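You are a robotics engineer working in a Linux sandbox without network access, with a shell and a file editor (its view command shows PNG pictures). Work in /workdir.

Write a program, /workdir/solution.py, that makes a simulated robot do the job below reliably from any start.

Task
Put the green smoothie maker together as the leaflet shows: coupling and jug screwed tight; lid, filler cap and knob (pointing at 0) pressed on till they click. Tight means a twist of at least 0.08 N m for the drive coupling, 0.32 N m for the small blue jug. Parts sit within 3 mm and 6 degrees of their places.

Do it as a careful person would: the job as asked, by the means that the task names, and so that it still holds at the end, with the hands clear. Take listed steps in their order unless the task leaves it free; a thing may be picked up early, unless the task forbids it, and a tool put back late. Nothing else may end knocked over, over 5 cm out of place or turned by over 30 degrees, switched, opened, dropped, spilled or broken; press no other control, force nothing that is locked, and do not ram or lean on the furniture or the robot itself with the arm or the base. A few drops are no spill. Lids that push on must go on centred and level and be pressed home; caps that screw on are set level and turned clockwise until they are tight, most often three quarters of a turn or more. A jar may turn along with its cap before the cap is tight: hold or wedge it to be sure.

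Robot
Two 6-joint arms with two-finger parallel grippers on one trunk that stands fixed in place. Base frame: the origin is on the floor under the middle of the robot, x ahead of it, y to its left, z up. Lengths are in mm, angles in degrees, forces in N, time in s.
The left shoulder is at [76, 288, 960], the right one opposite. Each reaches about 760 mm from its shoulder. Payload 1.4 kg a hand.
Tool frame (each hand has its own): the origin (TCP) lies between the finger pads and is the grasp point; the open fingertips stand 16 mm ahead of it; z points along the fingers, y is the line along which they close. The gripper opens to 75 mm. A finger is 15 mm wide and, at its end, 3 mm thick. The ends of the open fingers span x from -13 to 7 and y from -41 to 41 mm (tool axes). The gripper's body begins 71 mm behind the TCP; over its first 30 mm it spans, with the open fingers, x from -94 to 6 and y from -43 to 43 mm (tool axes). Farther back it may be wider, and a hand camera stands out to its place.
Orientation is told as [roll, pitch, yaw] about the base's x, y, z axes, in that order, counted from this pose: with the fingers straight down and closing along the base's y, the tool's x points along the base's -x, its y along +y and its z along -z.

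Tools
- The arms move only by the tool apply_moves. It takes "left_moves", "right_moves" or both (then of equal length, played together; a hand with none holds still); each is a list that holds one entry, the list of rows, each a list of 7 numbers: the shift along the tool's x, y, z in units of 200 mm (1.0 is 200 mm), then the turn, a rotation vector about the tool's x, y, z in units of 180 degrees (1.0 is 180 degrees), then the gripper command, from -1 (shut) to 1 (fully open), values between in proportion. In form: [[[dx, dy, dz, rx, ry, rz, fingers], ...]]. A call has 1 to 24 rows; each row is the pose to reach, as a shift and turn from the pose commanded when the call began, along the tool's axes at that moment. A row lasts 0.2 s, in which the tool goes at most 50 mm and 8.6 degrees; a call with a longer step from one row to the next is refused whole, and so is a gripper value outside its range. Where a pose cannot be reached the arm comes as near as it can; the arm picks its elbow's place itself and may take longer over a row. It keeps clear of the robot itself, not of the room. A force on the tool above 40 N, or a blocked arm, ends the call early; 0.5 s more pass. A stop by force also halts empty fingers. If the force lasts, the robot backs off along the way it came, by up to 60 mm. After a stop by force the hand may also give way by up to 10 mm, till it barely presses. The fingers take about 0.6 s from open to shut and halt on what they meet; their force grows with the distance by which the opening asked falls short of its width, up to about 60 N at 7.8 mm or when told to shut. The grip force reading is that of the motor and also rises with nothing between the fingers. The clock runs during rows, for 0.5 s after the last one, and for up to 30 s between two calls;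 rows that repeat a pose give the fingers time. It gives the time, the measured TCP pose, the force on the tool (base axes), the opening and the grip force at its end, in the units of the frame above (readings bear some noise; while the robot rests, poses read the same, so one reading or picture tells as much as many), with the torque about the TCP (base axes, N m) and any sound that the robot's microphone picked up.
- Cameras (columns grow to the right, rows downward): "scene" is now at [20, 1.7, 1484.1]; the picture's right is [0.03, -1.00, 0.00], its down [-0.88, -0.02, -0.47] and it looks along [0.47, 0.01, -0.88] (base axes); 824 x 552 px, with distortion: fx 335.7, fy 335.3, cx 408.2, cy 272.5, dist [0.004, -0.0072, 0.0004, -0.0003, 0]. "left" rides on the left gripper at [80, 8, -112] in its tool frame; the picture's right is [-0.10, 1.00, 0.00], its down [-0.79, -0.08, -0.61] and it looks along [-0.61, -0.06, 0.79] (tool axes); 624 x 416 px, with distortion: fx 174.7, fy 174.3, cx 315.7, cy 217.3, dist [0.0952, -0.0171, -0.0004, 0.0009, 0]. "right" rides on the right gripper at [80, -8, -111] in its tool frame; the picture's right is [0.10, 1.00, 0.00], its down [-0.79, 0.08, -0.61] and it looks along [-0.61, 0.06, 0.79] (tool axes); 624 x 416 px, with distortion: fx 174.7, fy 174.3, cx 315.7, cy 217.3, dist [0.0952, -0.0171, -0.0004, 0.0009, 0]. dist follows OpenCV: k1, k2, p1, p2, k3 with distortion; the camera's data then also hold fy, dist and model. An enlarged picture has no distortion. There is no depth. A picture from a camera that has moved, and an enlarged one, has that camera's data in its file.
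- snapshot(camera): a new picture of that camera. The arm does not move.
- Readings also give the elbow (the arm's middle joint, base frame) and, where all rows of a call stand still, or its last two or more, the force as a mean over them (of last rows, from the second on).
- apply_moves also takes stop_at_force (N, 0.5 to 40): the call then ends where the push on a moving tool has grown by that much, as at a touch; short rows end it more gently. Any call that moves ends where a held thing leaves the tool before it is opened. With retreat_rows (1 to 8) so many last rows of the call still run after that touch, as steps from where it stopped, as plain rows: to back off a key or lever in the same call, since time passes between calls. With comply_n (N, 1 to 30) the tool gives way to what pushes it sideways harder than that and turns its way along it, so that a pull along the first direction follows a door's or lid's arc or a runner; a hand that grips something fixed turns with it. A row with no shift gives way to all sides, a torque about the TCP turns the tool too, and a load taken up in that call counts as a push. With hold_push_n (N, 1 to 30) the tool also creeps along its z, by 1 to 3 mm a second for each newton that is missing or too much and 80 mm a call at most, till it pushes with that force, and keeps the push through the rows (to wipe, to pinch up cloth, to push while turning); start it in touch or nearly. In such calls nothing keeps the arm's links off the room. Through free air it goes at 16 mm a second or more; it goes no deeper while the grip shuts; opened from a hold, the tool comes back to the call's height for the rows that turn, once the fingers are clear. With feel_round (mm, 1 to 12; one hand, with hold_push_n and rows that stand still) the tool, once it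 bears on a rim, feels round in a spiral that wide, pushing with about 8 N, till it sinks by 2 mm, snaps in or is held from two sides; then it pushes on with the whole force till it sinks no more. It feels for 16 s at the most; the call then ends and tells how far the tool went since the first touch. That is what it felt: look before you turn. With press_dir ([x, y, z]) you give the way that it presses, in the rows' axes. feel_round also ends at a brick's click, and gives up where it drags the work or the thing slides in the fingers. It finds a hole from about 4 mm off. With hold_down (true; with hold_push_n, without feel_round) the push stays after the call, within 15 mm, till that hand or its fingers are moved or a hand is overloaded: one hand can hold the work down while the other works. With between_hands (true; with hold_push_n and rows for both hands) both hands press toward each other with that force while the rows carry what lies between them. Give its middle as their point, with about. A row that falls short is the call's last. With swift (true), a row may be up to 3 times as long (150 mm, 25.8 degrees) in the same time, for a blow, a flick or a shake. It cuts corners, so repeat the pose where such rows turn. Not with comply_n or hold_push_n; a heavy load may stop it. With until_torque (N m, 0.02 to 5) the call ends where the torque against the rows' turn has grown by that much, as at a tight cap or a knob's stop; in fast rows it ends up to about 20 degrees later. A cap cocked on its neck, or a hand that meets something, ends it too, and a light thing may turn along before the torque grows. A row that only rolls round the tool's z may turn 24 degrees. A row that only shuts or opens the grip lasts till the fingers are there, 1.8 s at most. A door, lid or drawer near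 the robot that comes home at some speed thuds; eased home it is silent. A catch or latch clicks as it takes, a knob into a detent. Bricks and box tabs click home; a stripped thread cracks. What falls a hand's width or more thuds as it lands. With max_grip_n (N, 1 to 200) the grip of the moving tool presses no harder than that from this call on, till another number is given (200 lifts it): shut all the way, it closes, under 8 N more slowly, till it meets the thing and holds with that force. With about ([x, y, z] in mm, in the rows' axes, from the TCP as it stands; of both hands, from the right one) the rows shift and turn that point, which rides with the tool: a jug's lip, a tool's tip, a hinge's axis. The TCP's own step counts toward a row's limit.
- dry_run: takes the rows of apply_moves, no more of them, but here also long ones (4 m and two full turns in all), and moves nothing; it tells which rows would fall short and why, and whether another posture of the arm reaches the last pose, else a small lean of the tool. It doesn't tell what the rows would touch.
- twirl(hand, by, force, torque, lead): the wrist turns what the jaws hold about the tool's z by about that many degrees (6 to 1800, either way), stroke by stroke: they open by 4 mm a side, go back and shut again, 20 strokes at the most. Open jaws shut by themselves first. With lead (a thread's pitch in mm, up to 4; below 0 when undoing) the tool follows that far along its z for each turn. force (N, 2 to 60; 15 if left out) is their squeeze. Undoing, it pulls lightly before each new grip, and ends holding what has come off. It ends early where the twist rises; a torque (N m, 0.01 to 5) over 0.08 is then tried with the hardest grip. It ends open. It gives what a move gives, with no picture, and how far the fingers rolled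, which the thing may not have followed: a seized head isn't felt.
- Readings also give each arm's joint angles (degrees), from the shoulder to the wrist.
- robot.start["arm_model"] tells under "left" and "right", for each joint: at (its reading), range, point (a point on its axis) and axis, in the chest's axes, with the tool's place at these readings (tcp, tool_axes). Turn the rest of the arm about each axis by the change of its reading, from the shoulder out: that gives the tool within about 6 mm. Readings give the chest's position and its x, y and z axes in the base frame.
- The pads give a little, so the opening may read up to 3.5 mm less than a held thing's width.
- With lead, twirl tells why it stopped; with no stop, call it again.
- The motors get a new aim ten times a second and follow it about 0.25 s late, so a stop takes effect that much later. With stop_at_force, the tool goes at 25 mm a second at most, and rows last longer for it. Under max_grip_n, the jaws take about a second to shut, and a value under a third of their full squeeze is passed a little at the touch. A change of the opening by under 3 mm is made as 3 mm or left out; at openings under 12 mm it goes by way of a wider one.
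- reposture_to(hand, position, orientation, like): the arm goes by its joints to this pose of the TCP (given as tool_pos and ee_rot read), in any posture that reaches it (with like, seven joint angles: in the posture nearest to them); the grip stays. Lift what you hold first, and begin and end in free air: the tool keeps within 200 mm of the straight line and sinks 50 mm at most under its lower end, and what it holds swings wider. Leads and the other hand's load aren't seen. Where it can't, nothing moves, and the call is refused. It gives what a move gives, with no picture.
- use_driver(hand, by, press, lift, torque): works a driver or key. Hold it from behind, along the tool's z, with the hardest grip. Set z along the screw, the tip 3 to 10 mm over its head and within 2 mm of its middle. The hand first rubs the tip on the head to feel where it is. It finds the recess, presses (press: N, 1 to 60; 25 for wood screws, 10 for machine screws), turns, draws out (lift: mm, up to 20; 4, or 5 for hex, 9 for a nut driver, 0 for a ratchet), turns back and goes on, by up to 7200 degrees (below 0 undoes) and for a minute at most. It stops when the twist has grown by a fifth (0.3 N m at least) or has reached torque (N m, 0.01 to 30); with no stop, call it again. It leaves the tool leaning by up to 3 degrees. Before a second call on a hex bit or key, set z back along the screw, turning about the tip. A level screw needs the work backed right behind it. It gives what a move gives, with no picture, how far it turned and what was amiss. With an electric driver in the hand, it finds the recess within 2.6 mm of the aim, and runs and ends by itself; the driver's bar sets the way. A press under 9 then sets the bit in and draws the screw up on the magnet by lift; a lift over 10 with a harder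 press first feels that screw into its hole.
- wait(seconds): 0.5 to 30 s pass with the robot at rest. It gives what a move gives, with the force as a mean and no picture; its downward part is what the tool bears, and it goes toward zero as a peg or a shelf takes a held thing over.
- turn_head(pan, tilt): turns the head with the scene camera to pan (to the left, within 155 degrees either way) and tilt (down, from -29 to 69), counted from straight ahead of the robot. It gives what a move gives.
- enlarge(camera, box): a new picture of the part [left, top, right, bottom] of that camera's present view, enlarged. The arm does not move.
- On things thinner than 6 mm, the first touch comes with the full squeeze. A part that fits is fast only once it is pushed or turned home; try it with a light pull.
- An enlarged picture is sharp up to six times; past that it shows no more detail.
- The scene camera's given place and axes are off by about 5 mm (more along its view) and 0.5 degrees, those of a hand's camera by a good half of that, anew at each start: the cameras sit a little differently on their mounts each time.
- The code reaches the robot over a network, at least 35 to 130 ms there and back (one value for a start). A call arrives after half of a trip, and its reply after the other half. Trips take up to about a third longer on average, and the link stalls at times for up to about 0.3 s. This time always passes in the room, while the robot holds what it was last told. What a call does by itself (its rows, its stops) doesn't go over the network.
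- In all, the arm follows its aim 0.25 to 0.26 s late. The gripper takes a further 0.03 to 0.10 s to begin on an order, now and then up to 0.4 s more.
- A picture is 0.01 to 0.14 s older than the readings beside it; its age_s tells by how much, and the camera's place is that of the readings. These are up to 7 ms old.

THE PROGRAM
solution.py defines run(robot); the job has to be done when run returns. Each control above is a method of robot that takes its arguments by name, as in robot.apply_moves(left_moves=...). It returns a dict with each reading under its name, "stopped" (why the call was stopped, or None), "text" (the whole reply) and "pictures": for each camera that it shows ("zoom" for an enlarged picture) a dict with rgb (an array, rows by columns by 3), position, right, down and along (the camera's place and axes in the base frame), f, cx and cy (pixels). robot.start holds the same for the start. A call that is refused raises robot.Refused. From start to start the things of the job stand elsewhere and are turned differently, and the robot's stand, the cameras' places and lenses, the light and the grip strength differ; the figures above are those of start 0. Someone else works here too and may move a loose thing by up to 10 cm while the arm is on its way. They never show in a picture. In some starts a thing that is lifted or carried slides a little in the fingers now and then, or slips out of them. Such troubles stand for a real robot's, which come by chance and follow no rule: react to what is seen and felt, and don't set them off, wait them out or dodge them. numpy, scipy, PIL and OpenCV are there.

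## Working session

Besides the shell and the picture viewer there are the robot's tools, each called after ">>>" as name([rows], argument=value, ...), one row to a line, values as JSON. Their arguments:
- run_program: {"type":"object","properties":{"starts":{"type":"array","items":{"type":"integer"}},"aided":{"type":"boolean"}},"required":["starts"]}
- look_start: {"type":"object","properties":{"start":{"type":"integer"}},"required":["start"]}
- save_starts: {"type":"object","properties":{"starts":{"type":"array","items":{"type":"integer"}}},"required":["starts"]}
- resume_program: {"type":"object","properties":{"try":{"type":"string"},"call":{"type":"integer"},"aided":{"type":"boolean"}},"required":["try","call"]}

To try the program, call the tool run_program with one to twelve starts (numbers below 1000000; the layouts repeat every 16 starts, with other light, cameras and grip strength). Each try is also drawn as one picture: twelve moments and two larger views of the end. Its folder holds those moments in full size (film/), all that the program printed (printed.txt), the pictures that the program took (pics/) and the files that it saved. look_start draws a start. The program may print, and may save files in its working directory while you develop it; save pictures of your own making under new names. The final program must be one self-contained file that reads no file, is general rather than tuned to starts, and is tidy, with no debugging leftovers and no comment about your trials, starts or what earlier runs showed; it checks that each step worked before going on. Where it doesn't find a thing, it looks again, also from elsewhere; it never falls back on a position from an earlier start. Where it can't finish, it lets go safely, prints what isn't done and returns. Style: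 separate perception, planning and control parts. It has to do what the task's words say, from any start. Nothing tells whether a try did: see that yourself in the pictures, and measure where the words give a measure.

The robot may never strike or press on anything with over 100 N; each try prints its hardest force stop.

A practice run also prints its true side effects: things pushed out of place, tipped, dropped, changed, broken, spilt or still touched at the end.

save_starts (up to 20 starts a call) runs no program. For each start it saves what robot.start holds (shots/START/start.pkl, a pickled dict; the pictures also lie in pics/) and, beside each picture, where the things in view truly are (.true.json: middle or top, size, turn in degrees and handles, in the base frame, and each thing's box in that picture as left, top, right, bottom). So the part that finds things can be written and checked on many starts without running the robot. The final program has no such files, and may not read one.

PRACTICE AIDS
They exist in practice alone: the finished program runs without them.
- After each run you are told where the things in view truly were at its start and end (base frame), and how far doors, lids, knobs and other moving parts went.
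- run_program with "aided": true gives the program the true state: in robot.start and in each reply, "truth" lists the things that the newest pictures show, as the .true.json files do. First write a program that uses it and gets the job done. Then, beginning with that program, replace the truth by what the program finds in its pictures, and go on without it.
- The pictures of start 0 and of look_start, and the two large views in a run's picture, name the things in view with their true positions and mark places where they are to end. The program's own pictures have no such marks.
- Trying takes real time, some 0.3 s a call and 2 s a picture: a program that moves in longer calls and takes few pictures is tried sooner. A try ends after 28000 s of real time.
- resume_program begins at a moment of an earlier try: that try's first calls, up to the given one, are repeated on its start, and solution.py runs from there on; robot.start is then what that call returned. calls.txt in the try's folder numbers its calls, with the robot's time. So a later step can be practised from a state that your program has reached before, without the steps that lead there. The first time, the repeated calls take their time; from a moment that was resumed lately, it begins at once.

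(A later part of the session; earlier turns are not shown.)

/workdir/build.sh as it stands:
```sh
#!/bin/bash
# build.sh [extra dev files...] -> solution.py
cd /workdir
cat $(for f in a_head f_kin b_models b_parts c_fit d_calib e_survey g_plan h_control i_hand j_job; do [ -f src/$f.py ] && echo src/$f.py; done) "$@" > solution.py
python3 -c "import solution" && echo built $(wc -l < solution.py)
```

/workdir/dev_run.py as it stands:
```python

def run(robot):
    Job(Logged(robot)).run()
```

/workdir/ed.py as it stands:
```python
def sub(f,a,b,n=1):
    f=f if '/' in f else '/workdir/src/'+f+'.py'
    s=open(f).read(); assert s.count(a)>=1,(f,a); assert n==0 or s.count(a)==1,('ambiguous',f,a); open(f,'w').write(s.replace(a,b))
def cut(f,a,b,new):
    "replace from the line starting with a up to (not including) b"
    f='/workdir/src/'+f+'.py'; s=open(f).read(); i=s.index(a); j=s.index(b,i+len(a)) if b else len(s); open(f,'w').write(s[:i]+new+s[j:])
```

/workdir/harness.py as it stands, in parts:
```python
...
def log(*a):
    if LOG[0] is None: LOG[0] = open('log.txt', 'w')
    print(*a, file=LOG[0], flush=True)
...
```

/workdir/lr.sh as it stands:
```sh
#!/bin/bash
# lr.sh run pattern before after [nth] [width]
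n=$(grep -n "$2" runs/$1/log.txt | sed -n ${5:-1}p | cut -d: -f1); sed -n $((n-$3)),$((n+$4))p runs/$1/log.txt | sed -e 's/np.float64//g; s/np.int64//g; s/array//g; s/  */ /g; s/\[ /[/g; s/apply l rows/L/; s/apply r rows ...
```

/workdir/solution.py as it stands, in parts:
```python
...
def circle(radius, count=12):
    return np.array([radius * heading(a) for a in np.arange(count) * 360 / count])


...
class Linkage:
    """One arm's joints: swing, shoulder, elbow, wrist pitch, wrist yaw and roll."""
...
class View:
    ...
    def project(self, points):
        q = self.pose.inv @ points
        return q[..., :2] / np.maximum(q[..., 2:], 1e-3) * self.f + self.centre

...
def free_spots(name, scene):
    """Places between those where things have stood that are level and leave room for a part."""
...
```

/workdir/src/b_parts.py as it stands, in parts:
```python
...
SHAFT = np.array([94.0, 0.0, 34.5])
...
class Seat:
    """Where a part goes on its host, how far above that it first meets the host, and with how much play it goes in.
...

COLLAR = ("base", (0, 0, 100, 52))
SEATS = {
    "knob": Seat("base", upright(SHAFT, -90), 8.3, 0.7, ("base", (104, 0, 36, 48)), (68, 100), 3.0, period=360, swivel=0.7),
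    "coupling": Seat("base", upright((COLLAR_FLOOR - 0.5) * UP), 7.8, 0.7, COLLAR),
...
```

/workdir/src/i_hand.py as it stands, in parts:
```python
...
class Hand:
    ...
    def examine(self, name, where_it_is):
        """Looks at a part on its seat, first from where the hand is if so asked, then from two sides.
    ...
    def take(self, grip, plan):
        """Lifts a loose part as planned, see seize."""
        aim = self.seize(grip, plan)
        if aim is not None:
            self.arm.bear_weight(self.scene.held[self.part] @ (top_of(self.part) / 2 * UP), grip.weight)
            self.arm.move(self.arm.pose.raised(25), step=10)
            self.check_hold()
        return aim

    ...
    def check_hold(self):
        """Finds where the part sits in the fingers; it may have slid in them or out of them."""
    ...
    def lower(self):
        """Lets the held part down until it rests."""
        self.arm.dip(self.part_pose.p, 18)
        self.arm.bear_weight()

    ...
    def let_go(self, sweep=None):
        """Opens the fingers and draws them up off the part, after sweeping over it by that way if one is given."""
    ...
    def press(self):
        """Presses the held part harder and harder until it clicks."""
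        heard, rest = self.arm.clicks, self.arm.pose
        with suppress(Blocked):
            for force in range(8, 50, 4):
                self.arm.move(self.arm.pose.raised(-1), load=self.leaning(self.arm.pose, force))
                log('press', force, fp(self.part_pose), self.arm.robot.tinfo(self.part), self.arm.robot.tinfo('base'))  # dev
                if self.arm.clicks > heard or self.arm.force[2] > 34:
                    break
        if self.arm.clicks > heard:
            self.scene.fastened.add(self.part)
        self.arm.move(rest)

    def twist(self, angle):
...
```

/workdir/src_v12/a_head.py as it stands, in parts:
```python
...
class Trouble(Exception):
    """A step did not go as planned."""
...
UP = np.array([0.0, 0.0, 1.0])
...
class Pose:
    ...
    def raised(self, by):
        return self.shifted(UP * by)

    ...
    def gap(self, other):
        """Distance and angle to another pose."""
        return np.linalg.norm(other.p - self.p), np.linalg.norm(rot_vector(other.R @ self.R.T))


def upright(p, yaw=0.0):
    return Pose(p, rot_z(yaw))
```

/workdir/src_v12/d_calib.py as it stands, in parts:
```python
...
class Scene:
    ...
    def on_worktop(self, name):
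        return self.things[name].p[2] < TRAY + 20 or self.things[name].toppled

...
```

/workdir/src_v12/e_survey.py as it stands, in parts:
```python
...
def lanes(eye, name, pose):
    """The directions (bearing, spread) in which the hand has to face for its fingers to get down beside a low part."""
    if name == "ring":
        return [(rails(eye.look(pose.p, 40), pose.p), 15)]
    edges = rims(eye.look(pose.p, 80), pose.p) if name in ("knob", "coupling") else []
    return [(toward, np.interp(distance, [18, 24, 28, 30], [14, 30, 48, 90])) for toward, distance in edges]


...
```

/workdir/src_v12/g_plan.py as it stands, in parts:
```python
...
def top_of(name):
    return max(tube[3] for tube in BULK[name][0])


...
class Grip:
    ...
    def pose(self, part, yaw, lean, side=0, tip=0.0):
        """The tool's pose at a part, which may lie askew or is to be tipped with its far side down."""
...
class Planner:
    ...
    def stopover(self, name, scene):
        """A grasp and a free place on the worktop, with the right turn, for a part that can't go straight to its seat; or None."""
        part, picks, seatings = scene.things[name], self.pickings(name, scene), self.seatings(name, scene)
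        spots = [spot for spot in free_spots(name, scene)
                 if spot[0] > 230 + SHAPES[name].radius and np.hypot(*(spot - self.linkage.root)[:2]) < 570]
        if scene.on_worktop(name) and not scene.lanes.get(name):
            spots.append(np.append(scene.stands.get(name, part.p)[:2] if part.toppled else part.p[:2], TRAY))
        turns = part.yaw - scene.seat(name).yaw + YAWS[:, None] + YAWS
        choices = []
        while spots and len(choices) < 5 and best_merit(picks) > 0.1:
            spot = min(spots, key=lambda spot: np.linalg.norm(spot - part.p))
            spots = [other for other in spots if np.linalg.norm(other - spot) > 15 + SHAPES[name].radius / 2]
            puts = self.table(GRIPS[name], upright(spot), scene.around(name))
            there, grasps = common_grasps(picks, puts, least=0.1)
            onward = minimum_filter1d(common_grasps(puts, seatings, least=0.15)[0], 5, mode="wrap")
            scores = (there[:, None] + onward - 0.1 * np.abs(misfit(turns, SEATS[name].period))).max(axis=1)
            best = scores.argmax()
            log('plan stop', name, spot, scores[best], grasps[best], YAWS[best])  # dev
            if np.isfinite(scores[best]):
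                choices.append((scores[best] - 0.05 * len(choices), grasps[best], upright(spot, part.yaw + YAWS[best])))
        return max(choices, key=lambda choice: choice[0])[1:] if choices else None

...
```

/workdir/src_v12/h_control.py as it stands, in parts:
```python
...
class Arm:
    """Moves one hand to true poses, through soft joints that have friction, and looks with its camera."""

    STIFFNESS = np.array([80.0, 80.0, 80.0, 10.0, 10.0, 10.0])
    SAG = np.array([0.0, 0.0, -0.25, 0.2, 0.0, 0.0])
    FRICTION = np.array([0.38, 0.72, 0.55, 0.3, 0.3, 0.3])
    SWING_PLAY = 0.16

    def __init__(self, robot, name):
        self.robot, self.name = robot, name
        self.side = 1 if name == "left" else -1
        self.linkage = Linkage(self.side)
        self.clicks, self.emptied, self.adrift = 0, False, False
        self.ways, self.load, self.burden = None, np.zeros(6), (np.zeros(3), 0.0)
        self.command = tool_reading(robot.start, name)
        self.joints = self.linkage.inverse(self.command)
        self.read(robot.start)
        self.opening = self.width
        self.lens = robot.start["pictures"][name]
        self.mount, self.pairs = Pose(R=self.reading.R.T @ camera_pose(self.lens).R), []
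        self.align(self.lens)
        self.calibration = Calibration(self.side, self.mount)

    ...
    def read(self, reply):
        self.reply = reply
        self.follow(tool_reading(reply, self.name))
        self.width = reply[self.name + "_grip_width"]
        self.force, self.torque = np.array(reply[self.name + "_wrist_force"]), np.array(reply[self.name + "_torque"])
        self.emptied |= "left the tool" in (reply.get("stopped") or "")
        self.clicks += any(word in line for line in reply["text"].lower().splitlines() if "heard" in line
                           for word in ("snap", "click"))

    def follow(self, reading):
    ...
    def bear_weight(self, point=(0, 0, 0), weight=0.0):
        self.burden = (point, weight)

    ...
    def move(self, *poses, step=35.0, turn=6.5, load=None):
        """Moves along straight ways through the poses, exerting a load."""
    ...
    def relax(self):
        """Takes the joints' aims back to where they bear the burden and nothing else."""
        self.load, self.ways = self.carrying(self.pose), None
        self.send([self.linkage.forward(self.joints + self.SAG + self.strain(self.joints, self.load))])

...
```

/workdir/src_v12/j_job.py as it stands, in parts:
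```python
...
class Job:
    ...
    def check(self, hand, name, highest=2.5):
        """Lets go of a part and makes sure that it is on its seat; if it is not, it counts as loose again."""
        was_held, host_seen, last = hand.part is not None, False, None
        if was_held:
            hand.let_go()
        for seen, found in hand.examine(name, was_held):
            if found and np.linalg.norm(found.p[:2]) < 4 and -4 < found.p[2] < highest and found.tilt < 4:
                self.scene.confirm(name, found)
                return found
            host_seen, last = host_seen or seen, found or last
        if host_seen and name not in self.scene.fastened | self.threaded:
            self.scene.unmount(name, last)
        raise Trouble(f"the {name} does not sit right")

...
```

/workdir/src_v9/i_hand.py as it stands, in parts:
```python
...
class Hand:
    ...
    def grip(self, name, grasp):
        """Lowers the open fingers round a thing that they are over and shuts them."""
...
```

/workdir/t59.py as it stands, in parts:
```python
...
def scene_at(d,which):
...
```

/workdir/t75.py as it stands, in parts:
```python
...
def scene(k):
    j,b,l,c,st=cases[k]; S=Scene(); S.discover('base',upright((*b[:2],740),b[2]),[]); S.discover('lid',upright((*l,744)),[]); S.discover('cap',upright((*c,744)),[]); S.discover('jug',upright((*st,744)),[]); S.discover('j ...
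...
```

```bash
cd /workdir && cat src/e_survey.py; cat t59.py | head -30; ls runs/059_start280/pics | head -100 | tr '\n' ' '
```

```text
# =============================================================================
# Perception: finding the things on the table
# =============================================================================

# How a thing stands out from what is round it (brightness, red against green, yellow against blue), where on it
# that shows, at which radii round that point, and at which radius its surroundings lie. The knob is known by its pointer.
LOOKS = {
    "base": ((0.0, -0.22, 0.0), (0, 0, 30), (20, 45), 105),
    "jug": ((-0.05, -0.12, -0.19), (0, 0, 85), (15, 38), 98),
    "lid": ((-0.9, 0.0, 0.0), (0, 0, 15), (25, 48), 80),
    "cap": ((0.15, 0.11, 0.66), (0, 0, 20), (6, 15), 40),
    "ring": ((-0.2, 0.45, 0.22), (0, 0, 8), (26,), 46),
    "foot": ((-0.45, -0.05, -0.05), (0, 0, 22), (14, 28), 58),
    "coupling": ((-0.72, 0.0, 0.0), (0, 0, 7), (6, 10), 26),
    "knob": ((-0.12, 0.12, 0.06), (9, 0, 18), (1.2,), 7),
}
WORKTOP = np.stack(np.meshgrid(np.arange(140, 880, 3.0), np.arange(-570, 570, 3.0), TRAY, indexing="ij"), axis=-1)[:, :, 0]
WITHIN_REACH = np.any([np.linalg.norm((WORKTOP - Linkage(side).root)[..., :2], axis=-1) < 790 for side in (-1, 1)], axis=0)


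def tones_round(view, points, radii):
    """The picture's tones on level circles round the points."""
    return np.array([sample(view.tone, view.project(points + offset)) for radius in radii for offset in circle(radius)])


def likeness(view, name, points):
    """How much the colours at the points, against those nearly all round them, are a thing's; about 1 at best."""
    colour, _, radii, outside = LOOKS[name]
    weights = np.array([1.0, 3.0, 2.5], np.float32)
    contrasts = (tones_round(view, points, radii).mean(axis=0) - tones_round(view, points, [outside])) * weights
    colour = colour * weights / np.sum((colour * weights) ** 2)
    along = np.sort(contrasts @ colour, axis=0)[2]
    across = np.linalg.norm(np.cross(np.median(contrasts, axis=0), colour), axis=-1)
    return (np.minimum(along, 1 + 0.1 * np.tanh(along - 1)) - across / np.maximum(along, 1)) * view.shows(view.project(points))


def likely_places(view, name):
    """The places on the worktop that look most like a thing, best first."""
    _, middle, radii, outside = LOOKS[name]
    score = np.maximum(likeness(view, name, WORKTOP + middle[2] * UP), 0).astype(np.float32)
    score = cv2.GaussianBlur(score, (0, 0), (outside - radii[-1]) / 12) * WITHIN_REACH
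    span = 2 * int(SHAPES[name].radius / 3) + 1
    peaks = (score == cv2.dilate(score, np.ones((span, span)))) & (score > 0.1)
    return WORKTOP[peaks][np.argsort(-score[peaks])]


def level_of(name):
    return {"base": TABLE, "ring": TRAY + 7}.get(name, TRAY)


def toppled_jug(place, toward, side):
    """The jug as it lies on its rim and its handle, with its middle at a place and its mouth toward that bearing."""
    axes = rot_z(toward) @ rot([0, 83, 0]) @ rot_z(61 * side)
    return Pose([*(place - 85 * axes[:, 2])[:2], TRAY + 38.5], axes)


def verify(view, name, shape, place):
    """The best fit of a thing that rests near a place; it counts for nothing where the colours are wrong.

    The shape alone tells enough for the base, whose colour is hidden by parts on it, and for the jug on its side.
    """
    guess, slack = upright([*place[:2], level_of(name)]), (20, 20, 4, 1, 1, 15)
    guesses = [guess] + leanings(guess, (0, 0, 0), 12) * (name == "ring")
    fit = locate(view, shape, guesses, 20 + 1.2 * shape.radius, slack=slack, sweep=180 * (name in MARKED))
    if name == "base" and fit.quality < 0.85:
        ways = [upright([*fit.pose.p[:2], TABLE], fit.pose.yaw + turn) for turn in (0, 180)]
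        fit = max(fit, *(locate(view, shape, [way], 15, slack=slack, sweep=15) for way in ways), key=lambda fit: fit.quality)
    for side in (-1, 1) if name == "jug" and fit.quality < 0.6 else ():
        guesses = [toppled_jug(place, toward, side) for toward in range(0, 360, 15)]
        lying = locate(view, shape, guesses, 70, slack=(10, 10, 10, 6, 6, 20), sweep=30, enough=0.75)
        fit = lying if lying.quality > max(fit.quality, 0.62) else fit
    coloured = likeness(view, name, fit.pose @ [LOOKS[name][1]])[0] > 0
    return fit.quality * (coloured or fit.quality > 0.7 and (name == "base" or fit.pose.toppled)), fit.pose


def find(eye, view, name, shape, known, last=None):
    """A thing's pose, or None, from enlargements of its last place and of likely ones that no known thing takes up."""
    def taken(point):
        return any(np.linalg.norm((point - pose.p)[:2]) < SHAPES[other].radius + 8 for other, pose in known.items())

    needed = np.interp(shape.radius, [16, 22, 50], [0.72, 0.6, 0.45])
    best = (needed, None)
    places = [*([last.p] if last else []), *likely_places(view, name)]
    for place in [place for place in places if not taken(place)][:8]:
        close = eye.look(place + shape.height / 2 * UP, {"base": 135, "jug": 105}.get(name, 1.5 * shape.radius + 15) + shape.height / 4)
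        quality, pose = verify(close, name, shape, place)
        show(close, [(shape, pose)], 'find%s %.2f' % (name, quality), flip=False)  # dev
        log('find', name, place[:2], fp(pose), 'q %.2f' % quality, 'true', eye.robot.tinfo(name))  # dev
        if quality > best[0] and not taken(pose.p):
            best = (quality, pose)
        if best[0] > needed + 0.1:
            break
    return best[1]


def rims(view, middle):
    """The bearing and distance of each long straight edge close to a place on the worktop, such as a tray's rim."""
    normals, distances, strength = circle(1, 240)[:, None, None], np.arange(12, 31, 0.5), 0
    for along in (np.arange(18, 80, 1.5), -np.arange(18, 80, 1.5)):
        pixels = view.project(middle + 8 * UP + normals * distances[:, None, None] + np.cross(UP, normals) * along[:, None])
        tones = sample(view.tone[..., 0], pixels)
        in_sight = view.shows(pixels) & (view.on_level(pixels, PLATE_TOP)[..., 0] > PLATE_FRONT + 10)
        low, high = np.percentile((tones[:, 2:] - tones[:, :-2]) * in_sight[:, 1:-1], [30, 70], axis=2)
        strength = np.maximum(strength, np.maximum(low, -high))
    best = strength.max(axis=1)
    peaks = np.flatnonzero((best == maximum_filter1d(best, 61, mode="wrap")) & (best > 0.1))
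    return [(bearing(normals[i, 0, 0]), distances[1 + np.argmax(strength[i] > best[i] / 2)]) for i in peaks]


def rails(view, middle):
    """The bearing along which the picture changes least near a point: that of the rails which the ring lies on."""
    points = middle + np.vstack([circle(radius, 5 * radius) for radius in range(2, 16)])

    def change(angle):
        ahead, behind = (sample(view.tone, view.project(points + way * heading(angle))) for way in (-1, 1))
        return np.abs(ahead - behind).mean()

    return min(range(0, 180, 3), key=change)


def lanes(eye, name, pose):
    """The directions (bearing, spread) in which the hand has to face for its fingers to get down beside a low part."""
    if name == "ring":
        return [(rails(eye.look(pose.p, 40), pose.p), 15)]
    edges = rims(eye.look(pose.p, 80), pose.p) if name in ("knob", "coupling") else []
    return [(toward, np.interp(distance, [18, 24, 28, 30], [14, 30, 48, 90])) for toward, distance in edges]


def steepness(tone):
    return np.linalg.norm(np.dstack([cv2.Sobel(tone, cv2.CV_32F, *way) / 8 for way in ((1, 0), (0, 1))]), axis=2)


class Worktop:
    """Tells from the head's view where nothing lies. The base and soft shadows count as bare table."""

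    def __init__(self, view, base):
        self.view = view
        sharp = steepness(view.tone) - steepness(cv2.GaussianBlur(view.tone, (0, 0), 2.5))
        _, labels, stats, _ = cv2.connectedComponentsWithStats(np.uint8(sharp > 0.016))
        edges = np.float32((labels > 0) & (stats[labels, cv2.CC_STAT_AREA] > 4))
        self.cluttered = cv2.morphologyEx(cv2.dilate(edges, np.ones((3, 3))), cv2.MORPH_CLOSE, np.ones((5, 5)))
        redness = cv2.GaussianBlur(view.tone[..., 1], (0, 0), 2)
        beside = sample(redness, view.project(base @ circle(85, 36)))
        table = np.median(beside[beside > np.percentile(beside, 75) - 0.09])
        covered = np.maximum(self.cluttered, redness > table + 0.045)
        tower = np.vstack([circle(75, 36), circle(72, 36) + 45 * UP, circle(58, 36) + 125 * UP])
        panel = [corner for edge in box_edges((0, -56, 0), (148, 56, 40)) for corner in edge]
        for solid in (tower, panel):
            cv2.fillConvexPoly(covered, cv2.convexHull(np.round(view.project(base @ solid)).astype(np.int32)), 0)
        self.covered = cv2.morphologyEx(covered, cv2.MORPH_OPEN, np.ones((2 * int(7 * view.scale(base.p)) + 1,) * 2))

    def plain(self, points):
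        return sample(self.cluttered, self.view.project(points)) < 0.5

    def bare(self, points):
        return sample(self.covered, self.view.project(points)) < 0.5


def survey(head, scene):
    """Finds the base, with what is mounted on it, and the parts on the worktop; what isn't seen stays as it was."""
    view, seen = head.glance(), {}
    for name in LOOKS:
        if name not in scene.things or scene.on_worktop(name):
            pose = find(head, view, name, scene.shape(name, whole=True), seen, scene.things.get(name))
            if pose:
                seen[name] = pose
                scene.discover(name, pose, lanes(head, name, pose))
    if "base" in seen:
        view.pose = view.pose.shifted(scene.things["base"].p - seen["base"].p)
    if "base" in scene.things:
        scene.worktop = Worktop(view, scene.things["base"])
    return seen
from solution import *
import glob,json,re,sys
def load(f):
    j=json.load(open(f[:-3]+'json')); j['rgb']=cv2.imread(f)[...,::-1]; return j
def scene_at(d,which):
    S=Scene(); L=open(d+'/log.txt').read().split('\n'); idx=[i for i,l in enumerate(L) if 'turn_' in l]
    for i in idx[:which+1]:
        for l in L[i+1:]:
            if l.startswith('lanes'): continue
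            if not l.startswith('find'): break
            nm=l.split()[1]; p=np.array([float(x) for x in re.findall(r'\[(.*?)\]',l)[1].split()]); q=float(l.split(' q ')[1].split()[0]); yaw=float(l.split('yaw')[1].split()[0])
            if q>0.7 or q>.45 and nm=='jug':
                S.discover(nm,upright(p,yaw),[])
                if nm=='base': pb=p
    num=lambda f:int(os.path.basename(f).split('_')[0])
    fs=sorted([f for f in glob.glob(d+'/pics/*_scene.png') if num(f)],key=num); k=num(fs[which])
    f=min([f for f in glob.glob(d+'/pics/*_zoom.png') if num(f)>k],key=num); v=View(load(f))
    v.pose=v.pose.shifted(S.things['base'].p-pb)
    S.worktop=Worktop(v,S.things['base']); return S,v
if __name__=='__main__':
    ims=[]
    for w in (2,4):
        S,v=scene_at('runs/031_start147',w)
        for n in ('knob','coupling','foot','ring'): S.mount(n)
        sp=free_spots('jug',S); print(SHAPES['jug'].radius,sp[:,:2].tolist())
        im=v.rgb[...,::-1].copy(); im[S.worktop.cluttered>0]=(im[S.worktop.cluttered>0]*.5+[120,0,120]).astype(np.uint8)
        for u in v.project(np.array(S.places)).astype(int): cv2.circle(im,tuple(u),2,(0,255,255),-1)
        if len(sp):
            for u in v.project(sp).astype(int): cv2.circle(im,tuple(u),1,(0,255,0),-1)
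        ims.append(cv2.resize(im[150:520,150:700],None,fx=1.4,fy=1.4))
000_left.json 000_left.png 000_right.json 000_right.png 000_scene.json 000_scene.png 004_scene.json 004_scene.png 005_zoom.json 005_zoom.png 006_zoom.json 006_zoom.png 007_zoom.json 007_zoom.png 008_zoom.json 008_zoom.png 009_zoom.json 009_zoom.png 010_zoom.json 010_zoom.png 011_zoom.json 011_zoom.png 012_zoom.json 012_zoom.png 013_zoom.json 013_zoom.png 014_zoom.json 014_zoom.png 015_zoom.json 015_zoom.png 016_zoom.json 016_zoom.png 017_zoom.json 017_zoom.png 018_zoom.json 018_zoom.png 020_zoom.json 020_zoom.png 021_zoom.json 021_zoom.png 022_zoom.json 022_zoom.png 023_zoom.json 023_zoom.png 024_zoom.json 024_zoom.png 025_zoom.json 025_zoom.png 026_zoom.json 026_zoom.png 027_zoom.json 027_zoom.png 030_zoom.json 030_zoom.png 031_zoom.json 031_zoom.png 033_zoom.json 033_zoom.png 036_zoom.json 036_zoom.png 039_zoom.json 039_zoom.png 041_zoom.json 041_zoom.png 044_zoom.json 044_zoom.png 046_zoom.json 046_zoom.png 054_zoom.json 054_zoom.png 061_zoom.json 061_zoom.png 064_zoom.json 064_zoom.png 068_zoom.json 068_zoom.png 069_zoom.json 069_zoom.png 072_zoom.json 072_zoom.png 074_zoom.json 074_zoom.png 077_zoom.json 077_zoom.png 079_zoom.json 079_zoom.png 083_scene.json 083_scene.png 084_zoom.json 084_zoom.png 085_zoom.json 085_zoom.png 086_zoom.json 086_zoom.png 087_zoom.json 087_zoom.png 088_zoom.json 088_zoom.png 089_zoom.json 089_zoom.png 
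```

```bash
cd /workdir && cat > t96.py <<'EOF'
from t59 import *
import solution
solution.log=lambda *a:None
ims=[]
for d in sys.argv[1:]:
    S,v=scene_at(d,1)
    sp=free_spots('knob',S); print(sp[:,:2].tolist(),[round(np.hypot(*(s-Linkage(1).root)[:2])) for s in sp])
    im=v.rgb[...,::-1].copy(); im[S.worktop.cluttered>0]=(im[S.worktop.cluttered>0]*.5+[120,0,120]).astype(np.uint8)
    for u in v.project(np.array(S.places)).astype(int): cv2.circle(im,tuple(u),2,(0,255,255),-1)
    if len(sp):
        for u in v.project(sp).astype(int): cv2.circle(im,tuple(u),1,(0,255,0),-1)
    ims.append(cv2.resize(im[100:420,130:700],None,fx=2,fy=2))
cv2.imwrite('/tmp/m.png',np.vstack(ims))
EOF
python3 t96.py runs/059_start280
```

```text
[[500.0, -258.0], [524.0, -270.0], [536.0, -270.0]] [711, 735, 743]
```

View /tmp/m.png

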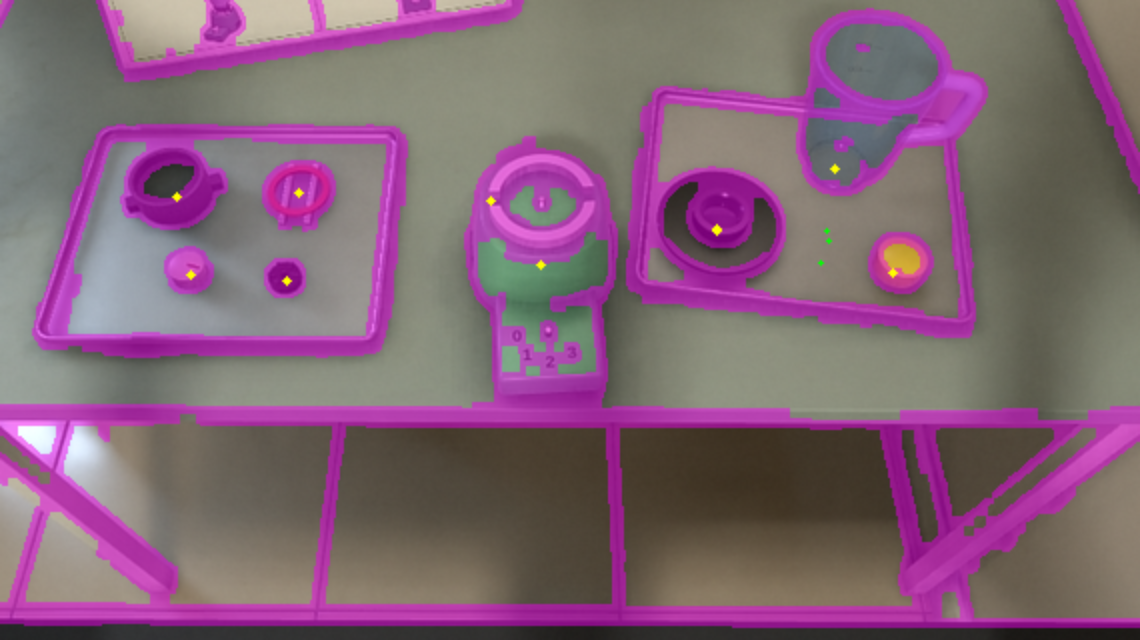

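```bash
cd /workdir && cat > /tmp/e.py <<'EOF'
from ed import *
sub('g_plan',"if scene.on_worktop(name) and not scene.lanes.get(name):","if scene.on_worktop(name) and not (spots and scene.lanes.get(name)):")
sub('b_parts','''    "knob": Seat("base", upright(SHAFT, -90), 8.3, 0.7, ("base", (104, 0, 36, 48)), (68, 100), 3.0, period=360, swivel=0.7),''',
'''    "knob": Seat("base", upright(SHAFT - [0.85, 0.25, 0], -90), 8.3, 0.7, PANEL, (68, 100), depth=3.0, period=360, swivel=0.7),''')
sub('b_parts','''COLLAR = ("base", (0, 0, 100, 52))''','''COLLAR, PANEL = ("base", (0, 0, 100, 52)), ("base", (104, 0, 36, 48))''')
sub('h_control',"self.clicks, self.emptied, self.adrift = 0, False, False","self.heard, self.emptied, self.adrift = set(), False, False")
sub('h_control','''        self.clicks += any(word in line for line in reply["text"].lower().splitlines() if "heard" in line
                           for word in ("snap", "click"))
''','''        self.heard |= {meaning for line in reply["text"].lower().splitlines() if "heard" in line
                       for word, meaning in self.SOUNDS.items() if word in line}
''')
sub('h_control','''    SWING_PLAY = 0.16
''','''    SWING_PLAY = 0.16
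    SOUNDS = {"snap": "catch", "click": "catch", "pop": "release"}
''')
sub('i_hand','''        """Presses the held part harder and harder until it clicks."""
        heard, rest = self.arm.clicks, self.arm.pose
''','''        """Presses the held part harder and harder until it clicks, then eases off without pulling it up."""
        self.arm.heard, rest = set(), self.arm.pose
''')
sub('i_hand','''                if self.arm.clicks > heard or self.arm.force[2] > 34:
                    break
        if self.arm.clicks > heard:
            self.scene.fastened.add(self.part)
        self.arm.move(rest)
''','''                if "catch" in self.arm.heard or self.arm.force[2] > 34:
                    break
        if "catch" in self.arm.heard:
            self.scene.fastened.add(self.part)
        self.arm.move(rest.raised(-4))
        self.arm.relax()
''')
sub('j_job','''            hand.let_go()
        for seen, found in hand.examine(name, was_held):
''','''            hand.let_go()
        if "release" in hand.arm.heard:
            hand.arm.heard.clear()
            self.scene.fastened.discard(name)
            raise Trouble(f"the {name} has come loose again")
        for seen, found in hand.examine(name, was_held):
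''')
EOF
python3 /tmp/e.py && grep -n "clicks" src/* ; ./build.sh harness.py dev_run.py; grep -n "TROUBLE\|DONE" runs/059_start267/log.txt; ./lr.sh 059_start267 "TROUBLE jug the jug has slipped" 14 16 1 200
```

```text
src/i_hand.py:377:        """Presses the held part harder and harder until it clicks, then eases off without pulling it up."""
src/j_job.py:183:        """Presses a part until it clicks; one that three firm presses leave at its full depth has clicked unheard."""
built 2466
216:DONE knob
618:DONE coupling
639:TROUBLE foot stopped in row 1 (left hand): the held thing left the tool
657:TROUBLE foot the foot is not where it was
736:DONE foot
790:DONE ring
813:TROUBLE jug stopped in row 5 (right hand): the held thing left the tool
880:TROUBLE jug the jug has slipped
884:TROUBLE free stopped in row 11 (right hand): the held thing left the tool
951:TROUBLE jug stopped in row 4 (right hand): the held thing left the tool
1200:DONE jug
1249:DONE lid
1301:DONE cap
 #660 t801.2 R 1 p[541.1 -475. 904.8] F[-0.8 -1.2 0.3] w40.3/0 
 #661 t802.1 R 1 p[539.6 -474.5 901.4] F[-1.2 1.3 0.2] w40.3/0 
 #662 t802.9 R 1 p[539.3 -474.8 902.1] F[-1.2 0.6 -0.5] w40.3/0 
reach jug [-0.8 0.5 0.5]
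 #663 t804.1 apply {'max_grip_n': 200} r rows 1 p[539.2 -474.3 902. ] F[-0.6 -0.9 -0.3] w4.1/54 
look jug [564.9 -416. 741.3] yaw -49.6 tilt 0.4 q 0.80 moved [0. 1.6 1.8] true jug [562.4 -417.7 743. ] yaw -35.0 tilt 1
 #665 t805.8 R 3 p[540.9 -474. 931.6] F[0.4 0.3 -2.8] w3.3/54 
held jug [559.4 -405.9 763.5] yaw -61.8 tilt 5.5 q 0.62 moved [-9.5 9.4 -6.8] true jug [559.8 -413.2 751. ] yaw -27.0 tilt 6
held jug [558.2 -406.9 761.5] yaw -61.8 tilt 5.8 q 0.77 moved [-10.7 8.4 -8.7] true jug [559.8 -413.2 752. ] yaw -27.0 tilt 6
 #668 t813.7 R 24 p[567.5 -128.5 1061.5] F[-1.1 -0.9 -1.8] w2.2/54 
 #669 t814.8 R 2 p[563.3 -106.8 1057.8] F[-2. -0.6 -2.1] w2.2/54 
look base [534.5 -67.7 744. ] yaw -170.7 tilt 0.4 q 0.66 moved [3.6 3.4 4. ] true base [521.1 -75.4 740. ] yaw -171.0 tilt 0
held jug [534.1 -74.5 886.4] yaw 10.7 tilt 0.3 q 0.36 moved [-0.9 -2.1 0.7] true jug [529.8 -111.1 830. ] yaw 41.0 tilt 23
held jug [535.6 -76.6 887.2] yaw 11.1 tilt 1.4 q 0.38 moved [0.8 -4.4 1.4] true jug [530.8 -110.1 830. ] yaw 41.0 tilt 23
TROUBLE jug the jug has slipped
 #673 t821.0 R 4 p[556.6 -108.8 1066.7] F[-8.8 -2.6 -8.7] w2.2/54 
 #674 t824.0 R 17 p[563.3 -455.8 1031.9] F[1.3 -0.6 0.8] w0.0/38 heard: thud | stopped in row 11 (right hand): the held thing left the tool; the commanded pose is now the measured one
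 #675 t824.8 repos {'hand': 'right', 'position': [563.3, -455.8, 1031.9], 'orientation': [-4.9, -43.7, -1.5], 'like': [-18.3, 28.0, 0.0, 66.1, 42.5, 83.3, -12.2]} r rows 0 p[566.6 -456.3 1038.9] F[2.5
TROUBLE free stopped in row 11 (right hand): the held thing left the tool
 #676 t825.9 R 1 p[564.6 -456.2 1036.3] F[-0.2 0.7 0.9] w24.1/0 
 #677 t828.9 R 12 p[221.7 -440.7 1000.9] F[1.3 -0.5 0.6] w24.1/0 
 #678 t829.8 repos {'hand': 'right', 'position': [221.7, -440.7, 1000.9], 'orientation': [-3.9, -4.4, -0.5], 'like': [-33.9, -10.0, 0.0, 108.4, 75.8, 90.8, -33.3]} r rows 0 p[222.1 -440.3 1000.7] F[-0
 #679 t830.6 repos {'hand': 'left', 'position': [228.5, 432.5, 1000.0], 'orientation': [0.0, -1.1, 0.6], 'like': [-32.4, -5.4, 0.0, 105.0, 79.5, 89.4, -31.8]} l rows 0 p[228.6 432.6 1000. ] F[0.5 1.3 
 #680 t831.7 turn_ {'pan': 0, 'tilt': 57} 
find base [534.5 -67.7] [532.3 -71.2 737.4] yaw -170.4 tilt 0.3 q 0.77 true base [521.1 -75.4 740. ] yaw -171.0 tilt 0
find jug [597.8 -397.5] [539.6 -297.6 743.9] yaw 72.3 tilt 0.1 q 0.00 true jug [609.5 -334.2 699. ] yaw -2.0 tilt 83
find jug [602. -297.] [618.7 -405.5 780.3] yaw 14.6 tilt 82.6 q 0.86 true jug [609.5 -334.2 699. ] yaw -2.0 tilt 83
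find lid [485.2 -288.9] [485.2 -288.8 744.1] yaw -0.0 tilt 0.2 q 0.95 true lid [475. -293. 744.] yaw -99.0 tilt 0
find cap [446.3 -453.3] [446.3 -453.3 742.7] yaw -3.9 tilt 0.1 q 0.98 true cap [435. -456. 744.] yaw -97.0 tilt 0
 #688 t844.8 R 15 p[281.4 -183.7 935.8] F[-1.3 -0.6 -0.1] w74.7/0 
 #690 t847.6 R 9 p[358.3 -344.1 965.1] F[-0.1 0.8 -1.1] w74.7/0 
```

```bash
cd /workdir && sed -n '790,866p' runs/059_start267/log.txt | sed 's/ T\[[^]]*\]//; s/apply  //; s/  */ /g' | cut -c1-190; sed -n '925,953p' runs/059_start267/log.txt | sed 's/ T\[[^]]*\]//; s/apply  //; s/  */ /g' | cut -c1-190
```

```text
DONE ring
 #592 t691.8 l rows 24 p[253.5 428.6 997.6] F[-0.5 -0.4 -0.5] w75.1/0 
 #593 t692.8 l rows 2 p[ 228.9 432.6 1000.5] F[1.3 0.5 0.3] w75.1/0 
plan jug 1.5138583061965725 (np.int64(-45), np.int64(30), 1) 0.4924649673073418
 #594 t698.7 r rows 19 p[ 594. -371. 957.7] F[-2.6 0.4 -0.6] w40.0/0 
look jug [ 559.9 -419.7 742.3] yaw -96.1 tilt 0.7 q 0.84 moved [-8. -2. -1.7] true jug [ 554.6 -419.7 744. ] yaw -97.0 tilt 0
 #596 t701.1 r rows 1 p[ 590. -379.1 921.1] F[ 3.9 -0.4 0.5] w40.0/0 
look jug [ 559.4 -419.6 743.5] yaw -96.0 tilt 0.6 q 0.81 moved [-0.5 0.1 1.2] true jug [ 554.6 -419.7 744. ] yaw -97.0 tilt 0
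 #598 t702.5 r rows 2 p[ 591.3 -381.2 908.5] F[ 1.6 -0.2 0.4] w40.0/0 
 #599 t703.3 r rows 1 p[ 593.2 -379.3 907.3] F[-4.6 0.9 -1.8] w40.0/0 
 #600 t704.1 r rows 1 p[ 593.3 -381. 907.7] F[-1.1 0.5 0.7] w40.0/0 
 #601 t705.0 r rows 1 p[ 591.4 -382.7 904.3] F[ 0.2 -0.6 -0.4] w40.0/0 
 #602 t705.8 r rows 1 p[ 594.4 -382.3 906.7] F[ 2.9 -0.4 0.2] w40.0/0 
 #603 t706.6 r rows 1 p[ 593. -383.8 904.1] F[1.2 0. 1.2] w40.0/0 
 #604 t707.4 r rows 1 p[ 592.3 -382.9 905.2] F[-2.6 0.8 -0.7] w40.0/0 
reach jug [-0.4 -0.5 0.2]
 #605 t708.6 apply {'max_grip_n': 200} r rows 1 p[ 592.7 -383.3 906.3] F[-3. 0. 0.3] w3.7/54 
look jug [ 558.9 -420.1 741.7] yaw -94.1 tilt 0.8 q 0.78 moved [-0.5 -0.4 -1.8] true jug [ 555.9 -420.6 744. ] yaw -95.0 tilt 0
 #607 t710.3 r rows 3 p[ 592.4 -383.1 933.9] F[ 2.1 0.6 -2.4] w3.7/54 
 #609 t711.3 r rows 1 p[ 592.3 -382.5 933.7] F[ 0.6 0. -1.7] w3.7/54 
held jug [ 560.2 -419.5 768.5] yaw -94.0 tilt 0.5 q 0.80 moved [ 0.2 0.2 -0. ] true jug [ 554.9 -420.6 769. ] yaw -95.0 tilt 0
 #611 t713.9 r rows 24 p[ 590.1 -382.6 1008.1] F[ 2.1 -0.9 1.2] w0.0/42 stopped in row 5 (right hand): the held thing left the tool; the commanded pose is now the measured one
 #612 t714.7 repos {'hand': 'right', 'position': [590.1, -382.6, 1008.1], 'orientation': [5.0, -36.7, -48.7], 'like': [-5.3, 43.1, 0.0, 42.7, 62.5, 110.1, 35.9]} r rows 0 p[ 589.7 -382.5 100
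TROUBLE jug stopped in row 5 (right hand): the held thing left the tool
 #613 t715.7 r rows 1 p[ 589.9 -382.4 1008.2] F[-2. 0. -0.1] w24.1/0 
 #614 t720.1 r rows 19 p[ 220.3 -443.8 1003. ] F[0.8 0.2 0.2] w24.1/0 
 #615 t721.0 repos {'hand': 'right', 'position': [220.3, -443.8, 1003.0], 'orientation': [-4.0, -4.2, -0.4], 'like': [-34.6, -9.9, 0.0, 107.9, 76.3, 90.9, -34.1]} r rows 0 p[ 220.6 -443.8 10
 #616 t721.8 repos {'hand': 'left', 'position': [228.9, 432.6, 1000.5], 'orientation': [0.0, -1.1, 0.6], 'like': [-32.4, -5.3, 0.0, 104.8, 79.5, 89.4, -31.8]} l rows 0 p[ 228.5 432.5 1000. ]
 #617 t722.9 turn_ {'pan': 0, 'tilt': 57} 
find base [523.2 -77.8] [530.9 -71.2 739.7] yaw -170.9 tilt 0.6 q 0.91 true base [521.1 -75.4 740. ] yaw -171.0 tilt 0
find jug [ 565.3 -422.8] [ 598.8 -336.7 778.3] yaw -67.8 tilt 82.6 q 0.75 true jug [ 532.3 -389.3 687. ] yaw -47.0 tilt 83
find lid [ 488.8 -293.2] [ 485.1 -288.8 744.2] yaw -0.0 tilt 0.2 q 0.93 true lid [ 475. -293. 744.] yaw -99.0 tilt 0
find cap [ 446. -453.4] [ 446.2 -453.3 742.8] yaw -1.8 tilt 0.1 q 0.99 true cap [ 435. -456. 744.] yaw -97.0 tilt 0
plan stop jug [ 567.9 -417.6 744. ] 2.9352116561211687 (np.int64(-45), np.int64(20), 1) 35
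plan stop jug [464. 90. 744.] 2.918971672973531 (np.int64(-50), np.int64(25), 1) 105
plan stop jug [ 567.9 -417.6 744. ] 2.9352116561211687 (np.int64(-45), np.int64(20), 1) 35
plan stop jug [464. 90. 744.] 2.918971672973531 (np.int64(-50), np.int64(25), 1) 105
 #624 t742.5 r rows 24 p[ 471.8 -499.3 883.1] F[0.2 0.4 0.4] w40.0/0 
 #625 t745.1 r rows 10 p[ 448.7 -481.3 862.8] F[0.5 0.3 0.2] w40.0/0 
look jug [ 584.2 -332.5 778.3] yaw -68.8 tilt 81.9 q 0.70 moved [-14.6 4.2 0. ] true jug [ 532.3 -389.3 687. ] yaw -47.0 tilt 83
plan stop jug [ 567.9 -417.6 744. ] 2.9151849906635325 (np.int64(-45), np.int64(20), 1) 35
plan stop jug [464. 90. 744.] 2.8999241762822106 (np.int64(-50), np.int64(25), 1) 105
 #627 t751.4 r rows 2 p[ 434.3 -476.4 863.8] F[ 0.7 -1.1 -1.9] w40.0/0 
look jug [ 584.3 -332.6 779.4] yaw -71.7 tilt 81.7 q 0.77 moved [ 0.1 -0.2 1.1] true jug [ 532.3 -389.3 687. ] yaw -47.0 tilt 83
 #629 t754.1 r rows 1 p[ 459.7 -462.8 871.3] F[-0.6 -0.9 -1.1] w40.0/0 
look jug [ 584.4 -332.5 778.6] yaw -71.9 tilt 81.9 q 0.73 moved [ 0.1 0.1 -0.9] true jug [ 532.3 -389.3 687. ] yaw -47.0 tilt 83
 #631 t756.0 r rows 4 p[ 472.9 -441. 864.3] F[-0.4 -0.4 0.9] w40.0/0 
 #632 t756.8 r rows 1 p[ 472.5 -443.1 864.9] F[ 0. 0.8 -1. ] w40.0/0 
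reach jug [-2.3 0.7 2.8]
 #633 t757.9 apply {'max_grip_n': 200} r rows 1 p[ 472.5 -443. 864.8] F[-1.6 -0.1 -0.1] w3.3/54 
look jug [ 583.4 -332.9 779.4] yaw -72.1 tilt 80.9 q 0.78 moved [-1. -0.4 0.8] true jug [ 531.6 -390. 686. ] yaw -48.0 tilt 81
 #635 t759.5 r rows 3 p[ 471.5 -440.3 887.7] F[ 1.1 -0.7 -3.2] w3.3/54 
held jug [ 581.6 -331.8 801.3] yaw -72.6 tilt 80.7 q 0.80 moved [-0.4 -0.3 -1.1] true jug [ 528.6 -389. 705. ] yaw -48.0 tilt 81
 #637 t765.4 r rows 24 p[ 599.8 -394.2 942. ] F[-2.2 0.5 -3.1] w3.3/54 
 #638 t768.2 r rows 11 p[ 567.2 -368.4 920.4] F[ 1. 0.6 -1.8] w3.3/54 
 #639 t769.5 r rows 3 p[ 569.4 -367.7 907.3] F[ 2.1 0. -1.5] w3.3/54 
 #640 t770.7 r rows 3 p[ 568.6 -369.6 903. ] F[-1.2 -0.6 -1.3] w3.3/54 
 #641 t771.9 r rows 3 p[ 569.2 -370.1 902. ] F[-3.7 2.1 -0.8] w3.3/54 
 #642 t772.8 r rows 1 p[ 569.2 -368.5 902.7] F[-0.5 -0.1 -0.8] w3.3/54 
 #643 t773.8 r rows 1 p[ 569.3 -368.5 902.6] F[-1.5 -0.3 -0.2] w40.3/0 
 #644 t775.3 r rows 4 p[ 567.3 -367.5 934.3] F[-4.4 -0.1 -1.6] w40.3/0 
 #645 t779.0 r rows 15 p[ 221.2 -441.5 1001.6] F[ 0.8 -0.8 0.6] w40.3/0 
 #646 t780.1 turn_ {'pan': 0, 'tilt': 57} 
find base [530.9 -71.2] [530.9 -71.1 739.6] yaw -170.8 tilt 0.7 q 0.93 true base [521.1 -75.4 740. ] yaw -171.0 tilt 0
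find jug [ 567.9 -417.6] [ 576. -415.4 742.6] yaw 5.7 tilt 0.4 q 0.78 true jug [ 562.2 -417. 744. ] yaw -34.0 tilt 0
find lid [ 485.1 -288.8] [ 485.2 -288.9 744.1] yaw -0.0 tilt 0.2 q 0.94 true lid [ 475. -293. 744.] yaw -99.0 tilt 0
find cap [ 446.2 -453.3] [ 446.3 -453.3 742.7] yaw -2.8 tilt 0.1 q 0.99 true cap [ 435. -456. 744.] yaw -97.0 tilt 0
plan jug 1.5274154701542297 (np.int64(5), np.int64(30), -1) 1.4762311122720462
 #653 t791.1 r rows 14 p[ 564.6 -478.9 955.9] F[0.5 0.1 0.2] w40.3/0 
look jug [ 567.3 -416.4 739.9] yaw -33.3 tilt 0.7 q 0.79 moved [-8.7 -1.1 -4.1] true jug [ 562.2 -417. 744. ] yaw -34.0 tilt 0
plan jug 1.5325089522175763 (np.int64(-20), np.int64(30), -1) -2.5170942866563735
 #655 t796.2 r rows 7 p[ 534.4 -467.7 948.1] F[ 2. -0.8 -0.2] w40.3/0 
look jug [ 566.1 -417.3 741.4] yaw -33.8 tilt 0.8 q 0.81 moved [-1.2 -0.8 1.5] true jug [ 562.2 -417. 744. ] yaw -34.0 tilt 0
 #657 t798.6 r rows 1 p[ 541.9 -475.1 931.1] F[-0.5 -0.1 1.8] w40.3/0 
look jug [ 564.9 -417.6 739.5] yaw -33.8 tilt 0.9 q 0.81 moved [-1.2 -0.3 -1.9] true jug [ 562.2 -417. 744. ] yaw -34.0 tilt 0
 #659 t800.4 r rows 4 p[ 540. -475.5 906. ] F[ 1.6 -0.3 0.4] w40.3/0 
 #660 t801.2 r rows 1 p[ 541.1 -475. 904.8] F[-0.8 -1.2 0.3] w40.3/0 
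 #715 t892.1 r rows 3 p[ 524.5 -441.8 904.7] F[-1.7 0.4 -1.2] w4.1/54 
 #716 t893.5 r rows 3 p[ 526.2 -441.1 904. ] F[-3.9 -0.5 -1.8] w4.1/54 
 #717 t894.3 r rows 1 p[ 526.5 -442.4 904.2] F[-0.9 0.2 -0.3] w4.1/55 
 #718 t895.1 r rows 1 p[ 526.1 -443.5 904.3] F[-0.4 0.4 -1.8] w4.1/54 
 #719 t896.1 r rows 1 p[ 526.2 -443.5 904.6] F[-1.8 -0.3 -1.4] w40.0/0 
 #720 t897.6 r rows 4 p[ 525.9 -443.7 932.8] F[-0.4 0.1 -2.2] w40.0/0 
 #721 t902.8 r rows 23 p[ 220.9 -443.2 1001. ] F[0.8 0.2 0.1] w40.0/0 
 #722 t903.9 turn_ {'pan': 0, 'tilt': 57} 
find base [532.3 -71.2] [532.2 -71.2 737.4] yaw -170.5 tilt 0.3 q 0.78 true base [521.1 -75.4 740. ] yaw -171.0 tilt 0
find jug [ 576. -415.4] [ 588.1 -414.8 742.6] yaw -73.3 tilt 0.4 q 0.85 true jug [ 574.1 -416.3 744. ] yaw -74.0 tilt 0
find lid [ 485.2 -288.8] [ 485.2 -288.8 744.1] yaw -0.0 tilt 0.2 q 0.94 true lid [ 475. -293. 744.] yaw -99.0 tilt 0
find cap [ 446.3 -453.3] [ 446.4 -453.4 742.6] yaw -2.8 tilt 0.1 q 0.99 true cap [ 435. -456. 744.] yaw -97.0 tilt 0
plan jug 1.5238215465854485 (np.int64(-35), np.int64(30), 1) 2.156528764350867
 #729 t916.2 r rows 17 p[ 606.8 -365.7 955.9] F[-1.6 1.2 -0.5] w40.0/0 
look jug [ 580.8 -416.7 741.9] yaw -73.7 tilt 0.5 q 0.82 moved [-7.3 -1.9 -2.1] true jug [ 574.1 -416.3 744. ] yaw -74.0 tilt 0
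 #731 t918.6 r rows 1 p[ 605.7 -373.3 924.5] F[2.1 1.1 0.6] w40.0/0 
look jug [ 580.1 -416.4 743. ] yaw -73.6 tilt 0.6 q 0.82 moved [-0.7 0.3 1.1] true jug [ 574.1 -416.3 744. ] yaw -74.0 tilt 0
 #733 t920.2 r rows 3 p[ 604.9 -375.1 905.5] F[ 1.6 0.1 -0.2] w40.0/0 
 #734 t921.0 r rows 1 p[ 604.7 -373.3 905. ] F[-1.3 0.1 -0.3] w40.0/0 
reach jug [-0.9 -0.4 0. ]
 #735 t922.2 apply {'max_grip_n': 200} r rows 1 p[ 604.5 -373.8 905. ] F[-1.9 0.5 0.5] w4.1/54 
look jug [ 578.9 -416.7 741.9] yaw -72.1 tilt 0.7 q 0.77 moved [-1.2 -0.3 -1. ] true jug [ 574.7 -417.4 744. ] yaw -73.0 tilt 0
 #737 t923.9 r rows 3 p[ 605.5 -373.5 933.7] F[-1.1 0.9 -2.4] w4.1/54 
held jug [ 582.7 -416.7 770. ] yaw -72.0 tilt 0.4 q 0.80 moved [0.2 0. 0. ] true jug [ 576.4 -417.6 770. ] yaw -72.0 tilt 0
 #739 t926.3 r rows 24 p[ 607.9 -374.4 993.6] F[1.5 0.2 1. ] w0.0/42 stopped in row 4 (right hand): the held thing left the tool; the commanded pose is now the measured one
 #740 t927.1 repos {'hand': 'right', 'position': [607.9, -374.4, 993.6], 'orientation': [4.1, -36.6, -37.8], 'like': [-5.2, 45.5, 0.0, 42.3, 58.2, 105.0, 26.6]} r rows 0 p[ 607.2 -374.1 993.
TROUBLE jug stopped in row 4 (right hand): the held thing left the tool
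 #741 t928.1 r rows 1 p[ 607.7 -373.9 996.6] F[-2.5 -0.2 -0.8] w24.1/0 
 #742 t932.4 r rows 18 p[ 219.6 -442.6 1002.9] F[-0.1 -0.6 0.7] w24.1/0 
```

```bash
cd /workdir && cat > t97.py <<'EOF'
import glob,re,numpy as np
for d in sorted(glob.glob('runs/05*_start*')+glob.glob('runs/04[4-8]_start*')):
    try: L=open(d+'/log.txt').read().split('\n')
    except: continue
    for i,l in enumerate(L):
        l2=re.sub(r'\s+',' ',l).replace('[ ','[').replace(' ]',']')
        m=re.match(r'held (\w+) \[.*?\] yaw \S+ tilt (\S+) q (\S+) moved \[(.*?)\].* tilt (\S+)$',l2)
        if m and float(m[3])>0.62:
            mv=np.array(m[4].split(),float)
            if np.linalg.norm(mv)>3.5:
                nxt=next(x for x in L[i:]+['END'] if x.startswith(('DONE','TROUBLE','END')))
                prev=[x for x in L[max(0,i-4):i] if not x.startswith('held')][-1]
                print(d[5:],m[1],'moved',mv,'tilt',m[2],m[5],'q',m[3],'|',prev.split()[0],'|',nxt[:60])
EOF
python3 t97.py
```

```text
050_start229 foot moved [-2.   1.4 -4.1] tilt 2.4 2 q 0.82 | look | DONE foot
058_start261 jug moved [ -6.3   1.7 -15.8] tilt 4.2 5 q 0.67 | look | DONE jug
058_start269 jug moved [ 3.5  5.1 -8.7] tilt 1.1 1 q 0.79 | look | TROUBLE jug the base is not where it was
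058_start269 jug moved [ 2.5  5.  -0.1] tilt 1.2 1 q 0.76 | look | TROUBLE jug the base is not where it was
059_start267 foot moved [  8.3  -9.9 -26.8] tilt 0.2 0 q 0.94 | #453 | TROUBLE foot stopped in row 1 (left hand): the held thing le
059_start267 jug moved [-10.7   8.4  -8.7] tilt 5.8 6 q 0.77 | #665 | TROUBLE jug the jug has slipped
059_start269 lid moved [  0.3   0.4 -10.5] tilt 0.3 0 q 0.86 | look | DONE lid
059_start288 ring moved [ 0.8  2.3 -6.2] tilt 22.6 23 q 0.82 | look | DONE ring
```

```bash
cd /workdir && cat > /tmp/e.py <<'EOF'
from ed import *
sub('i_hand','''            self.arm.bear_weight(self.scene.held[self.part] @ (top_of(self.part) / 2 * UP), grip.weight)
            self.arm.move(self.arm.pose.raised(25), step=10)
            self.check_hold()
''','''            gripped = self.scene.held[self.part]
            self.arm.bear_weight(gripped @ (top_of(self.part) / 2 * UP), grip.weight)
            self.arm.move(self.arm.pose.raised(25), step=10)
            self.check_hold()
            if self.scene.held[self.part].gap(gripped)[0] > 9:
                raise Trouble(f"the {self.part} has slid in the fingers")
''')
EOF
python3 /tmp/e.py && ./build.sh harness.py dev_run.py
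```

```text
built 2469
```

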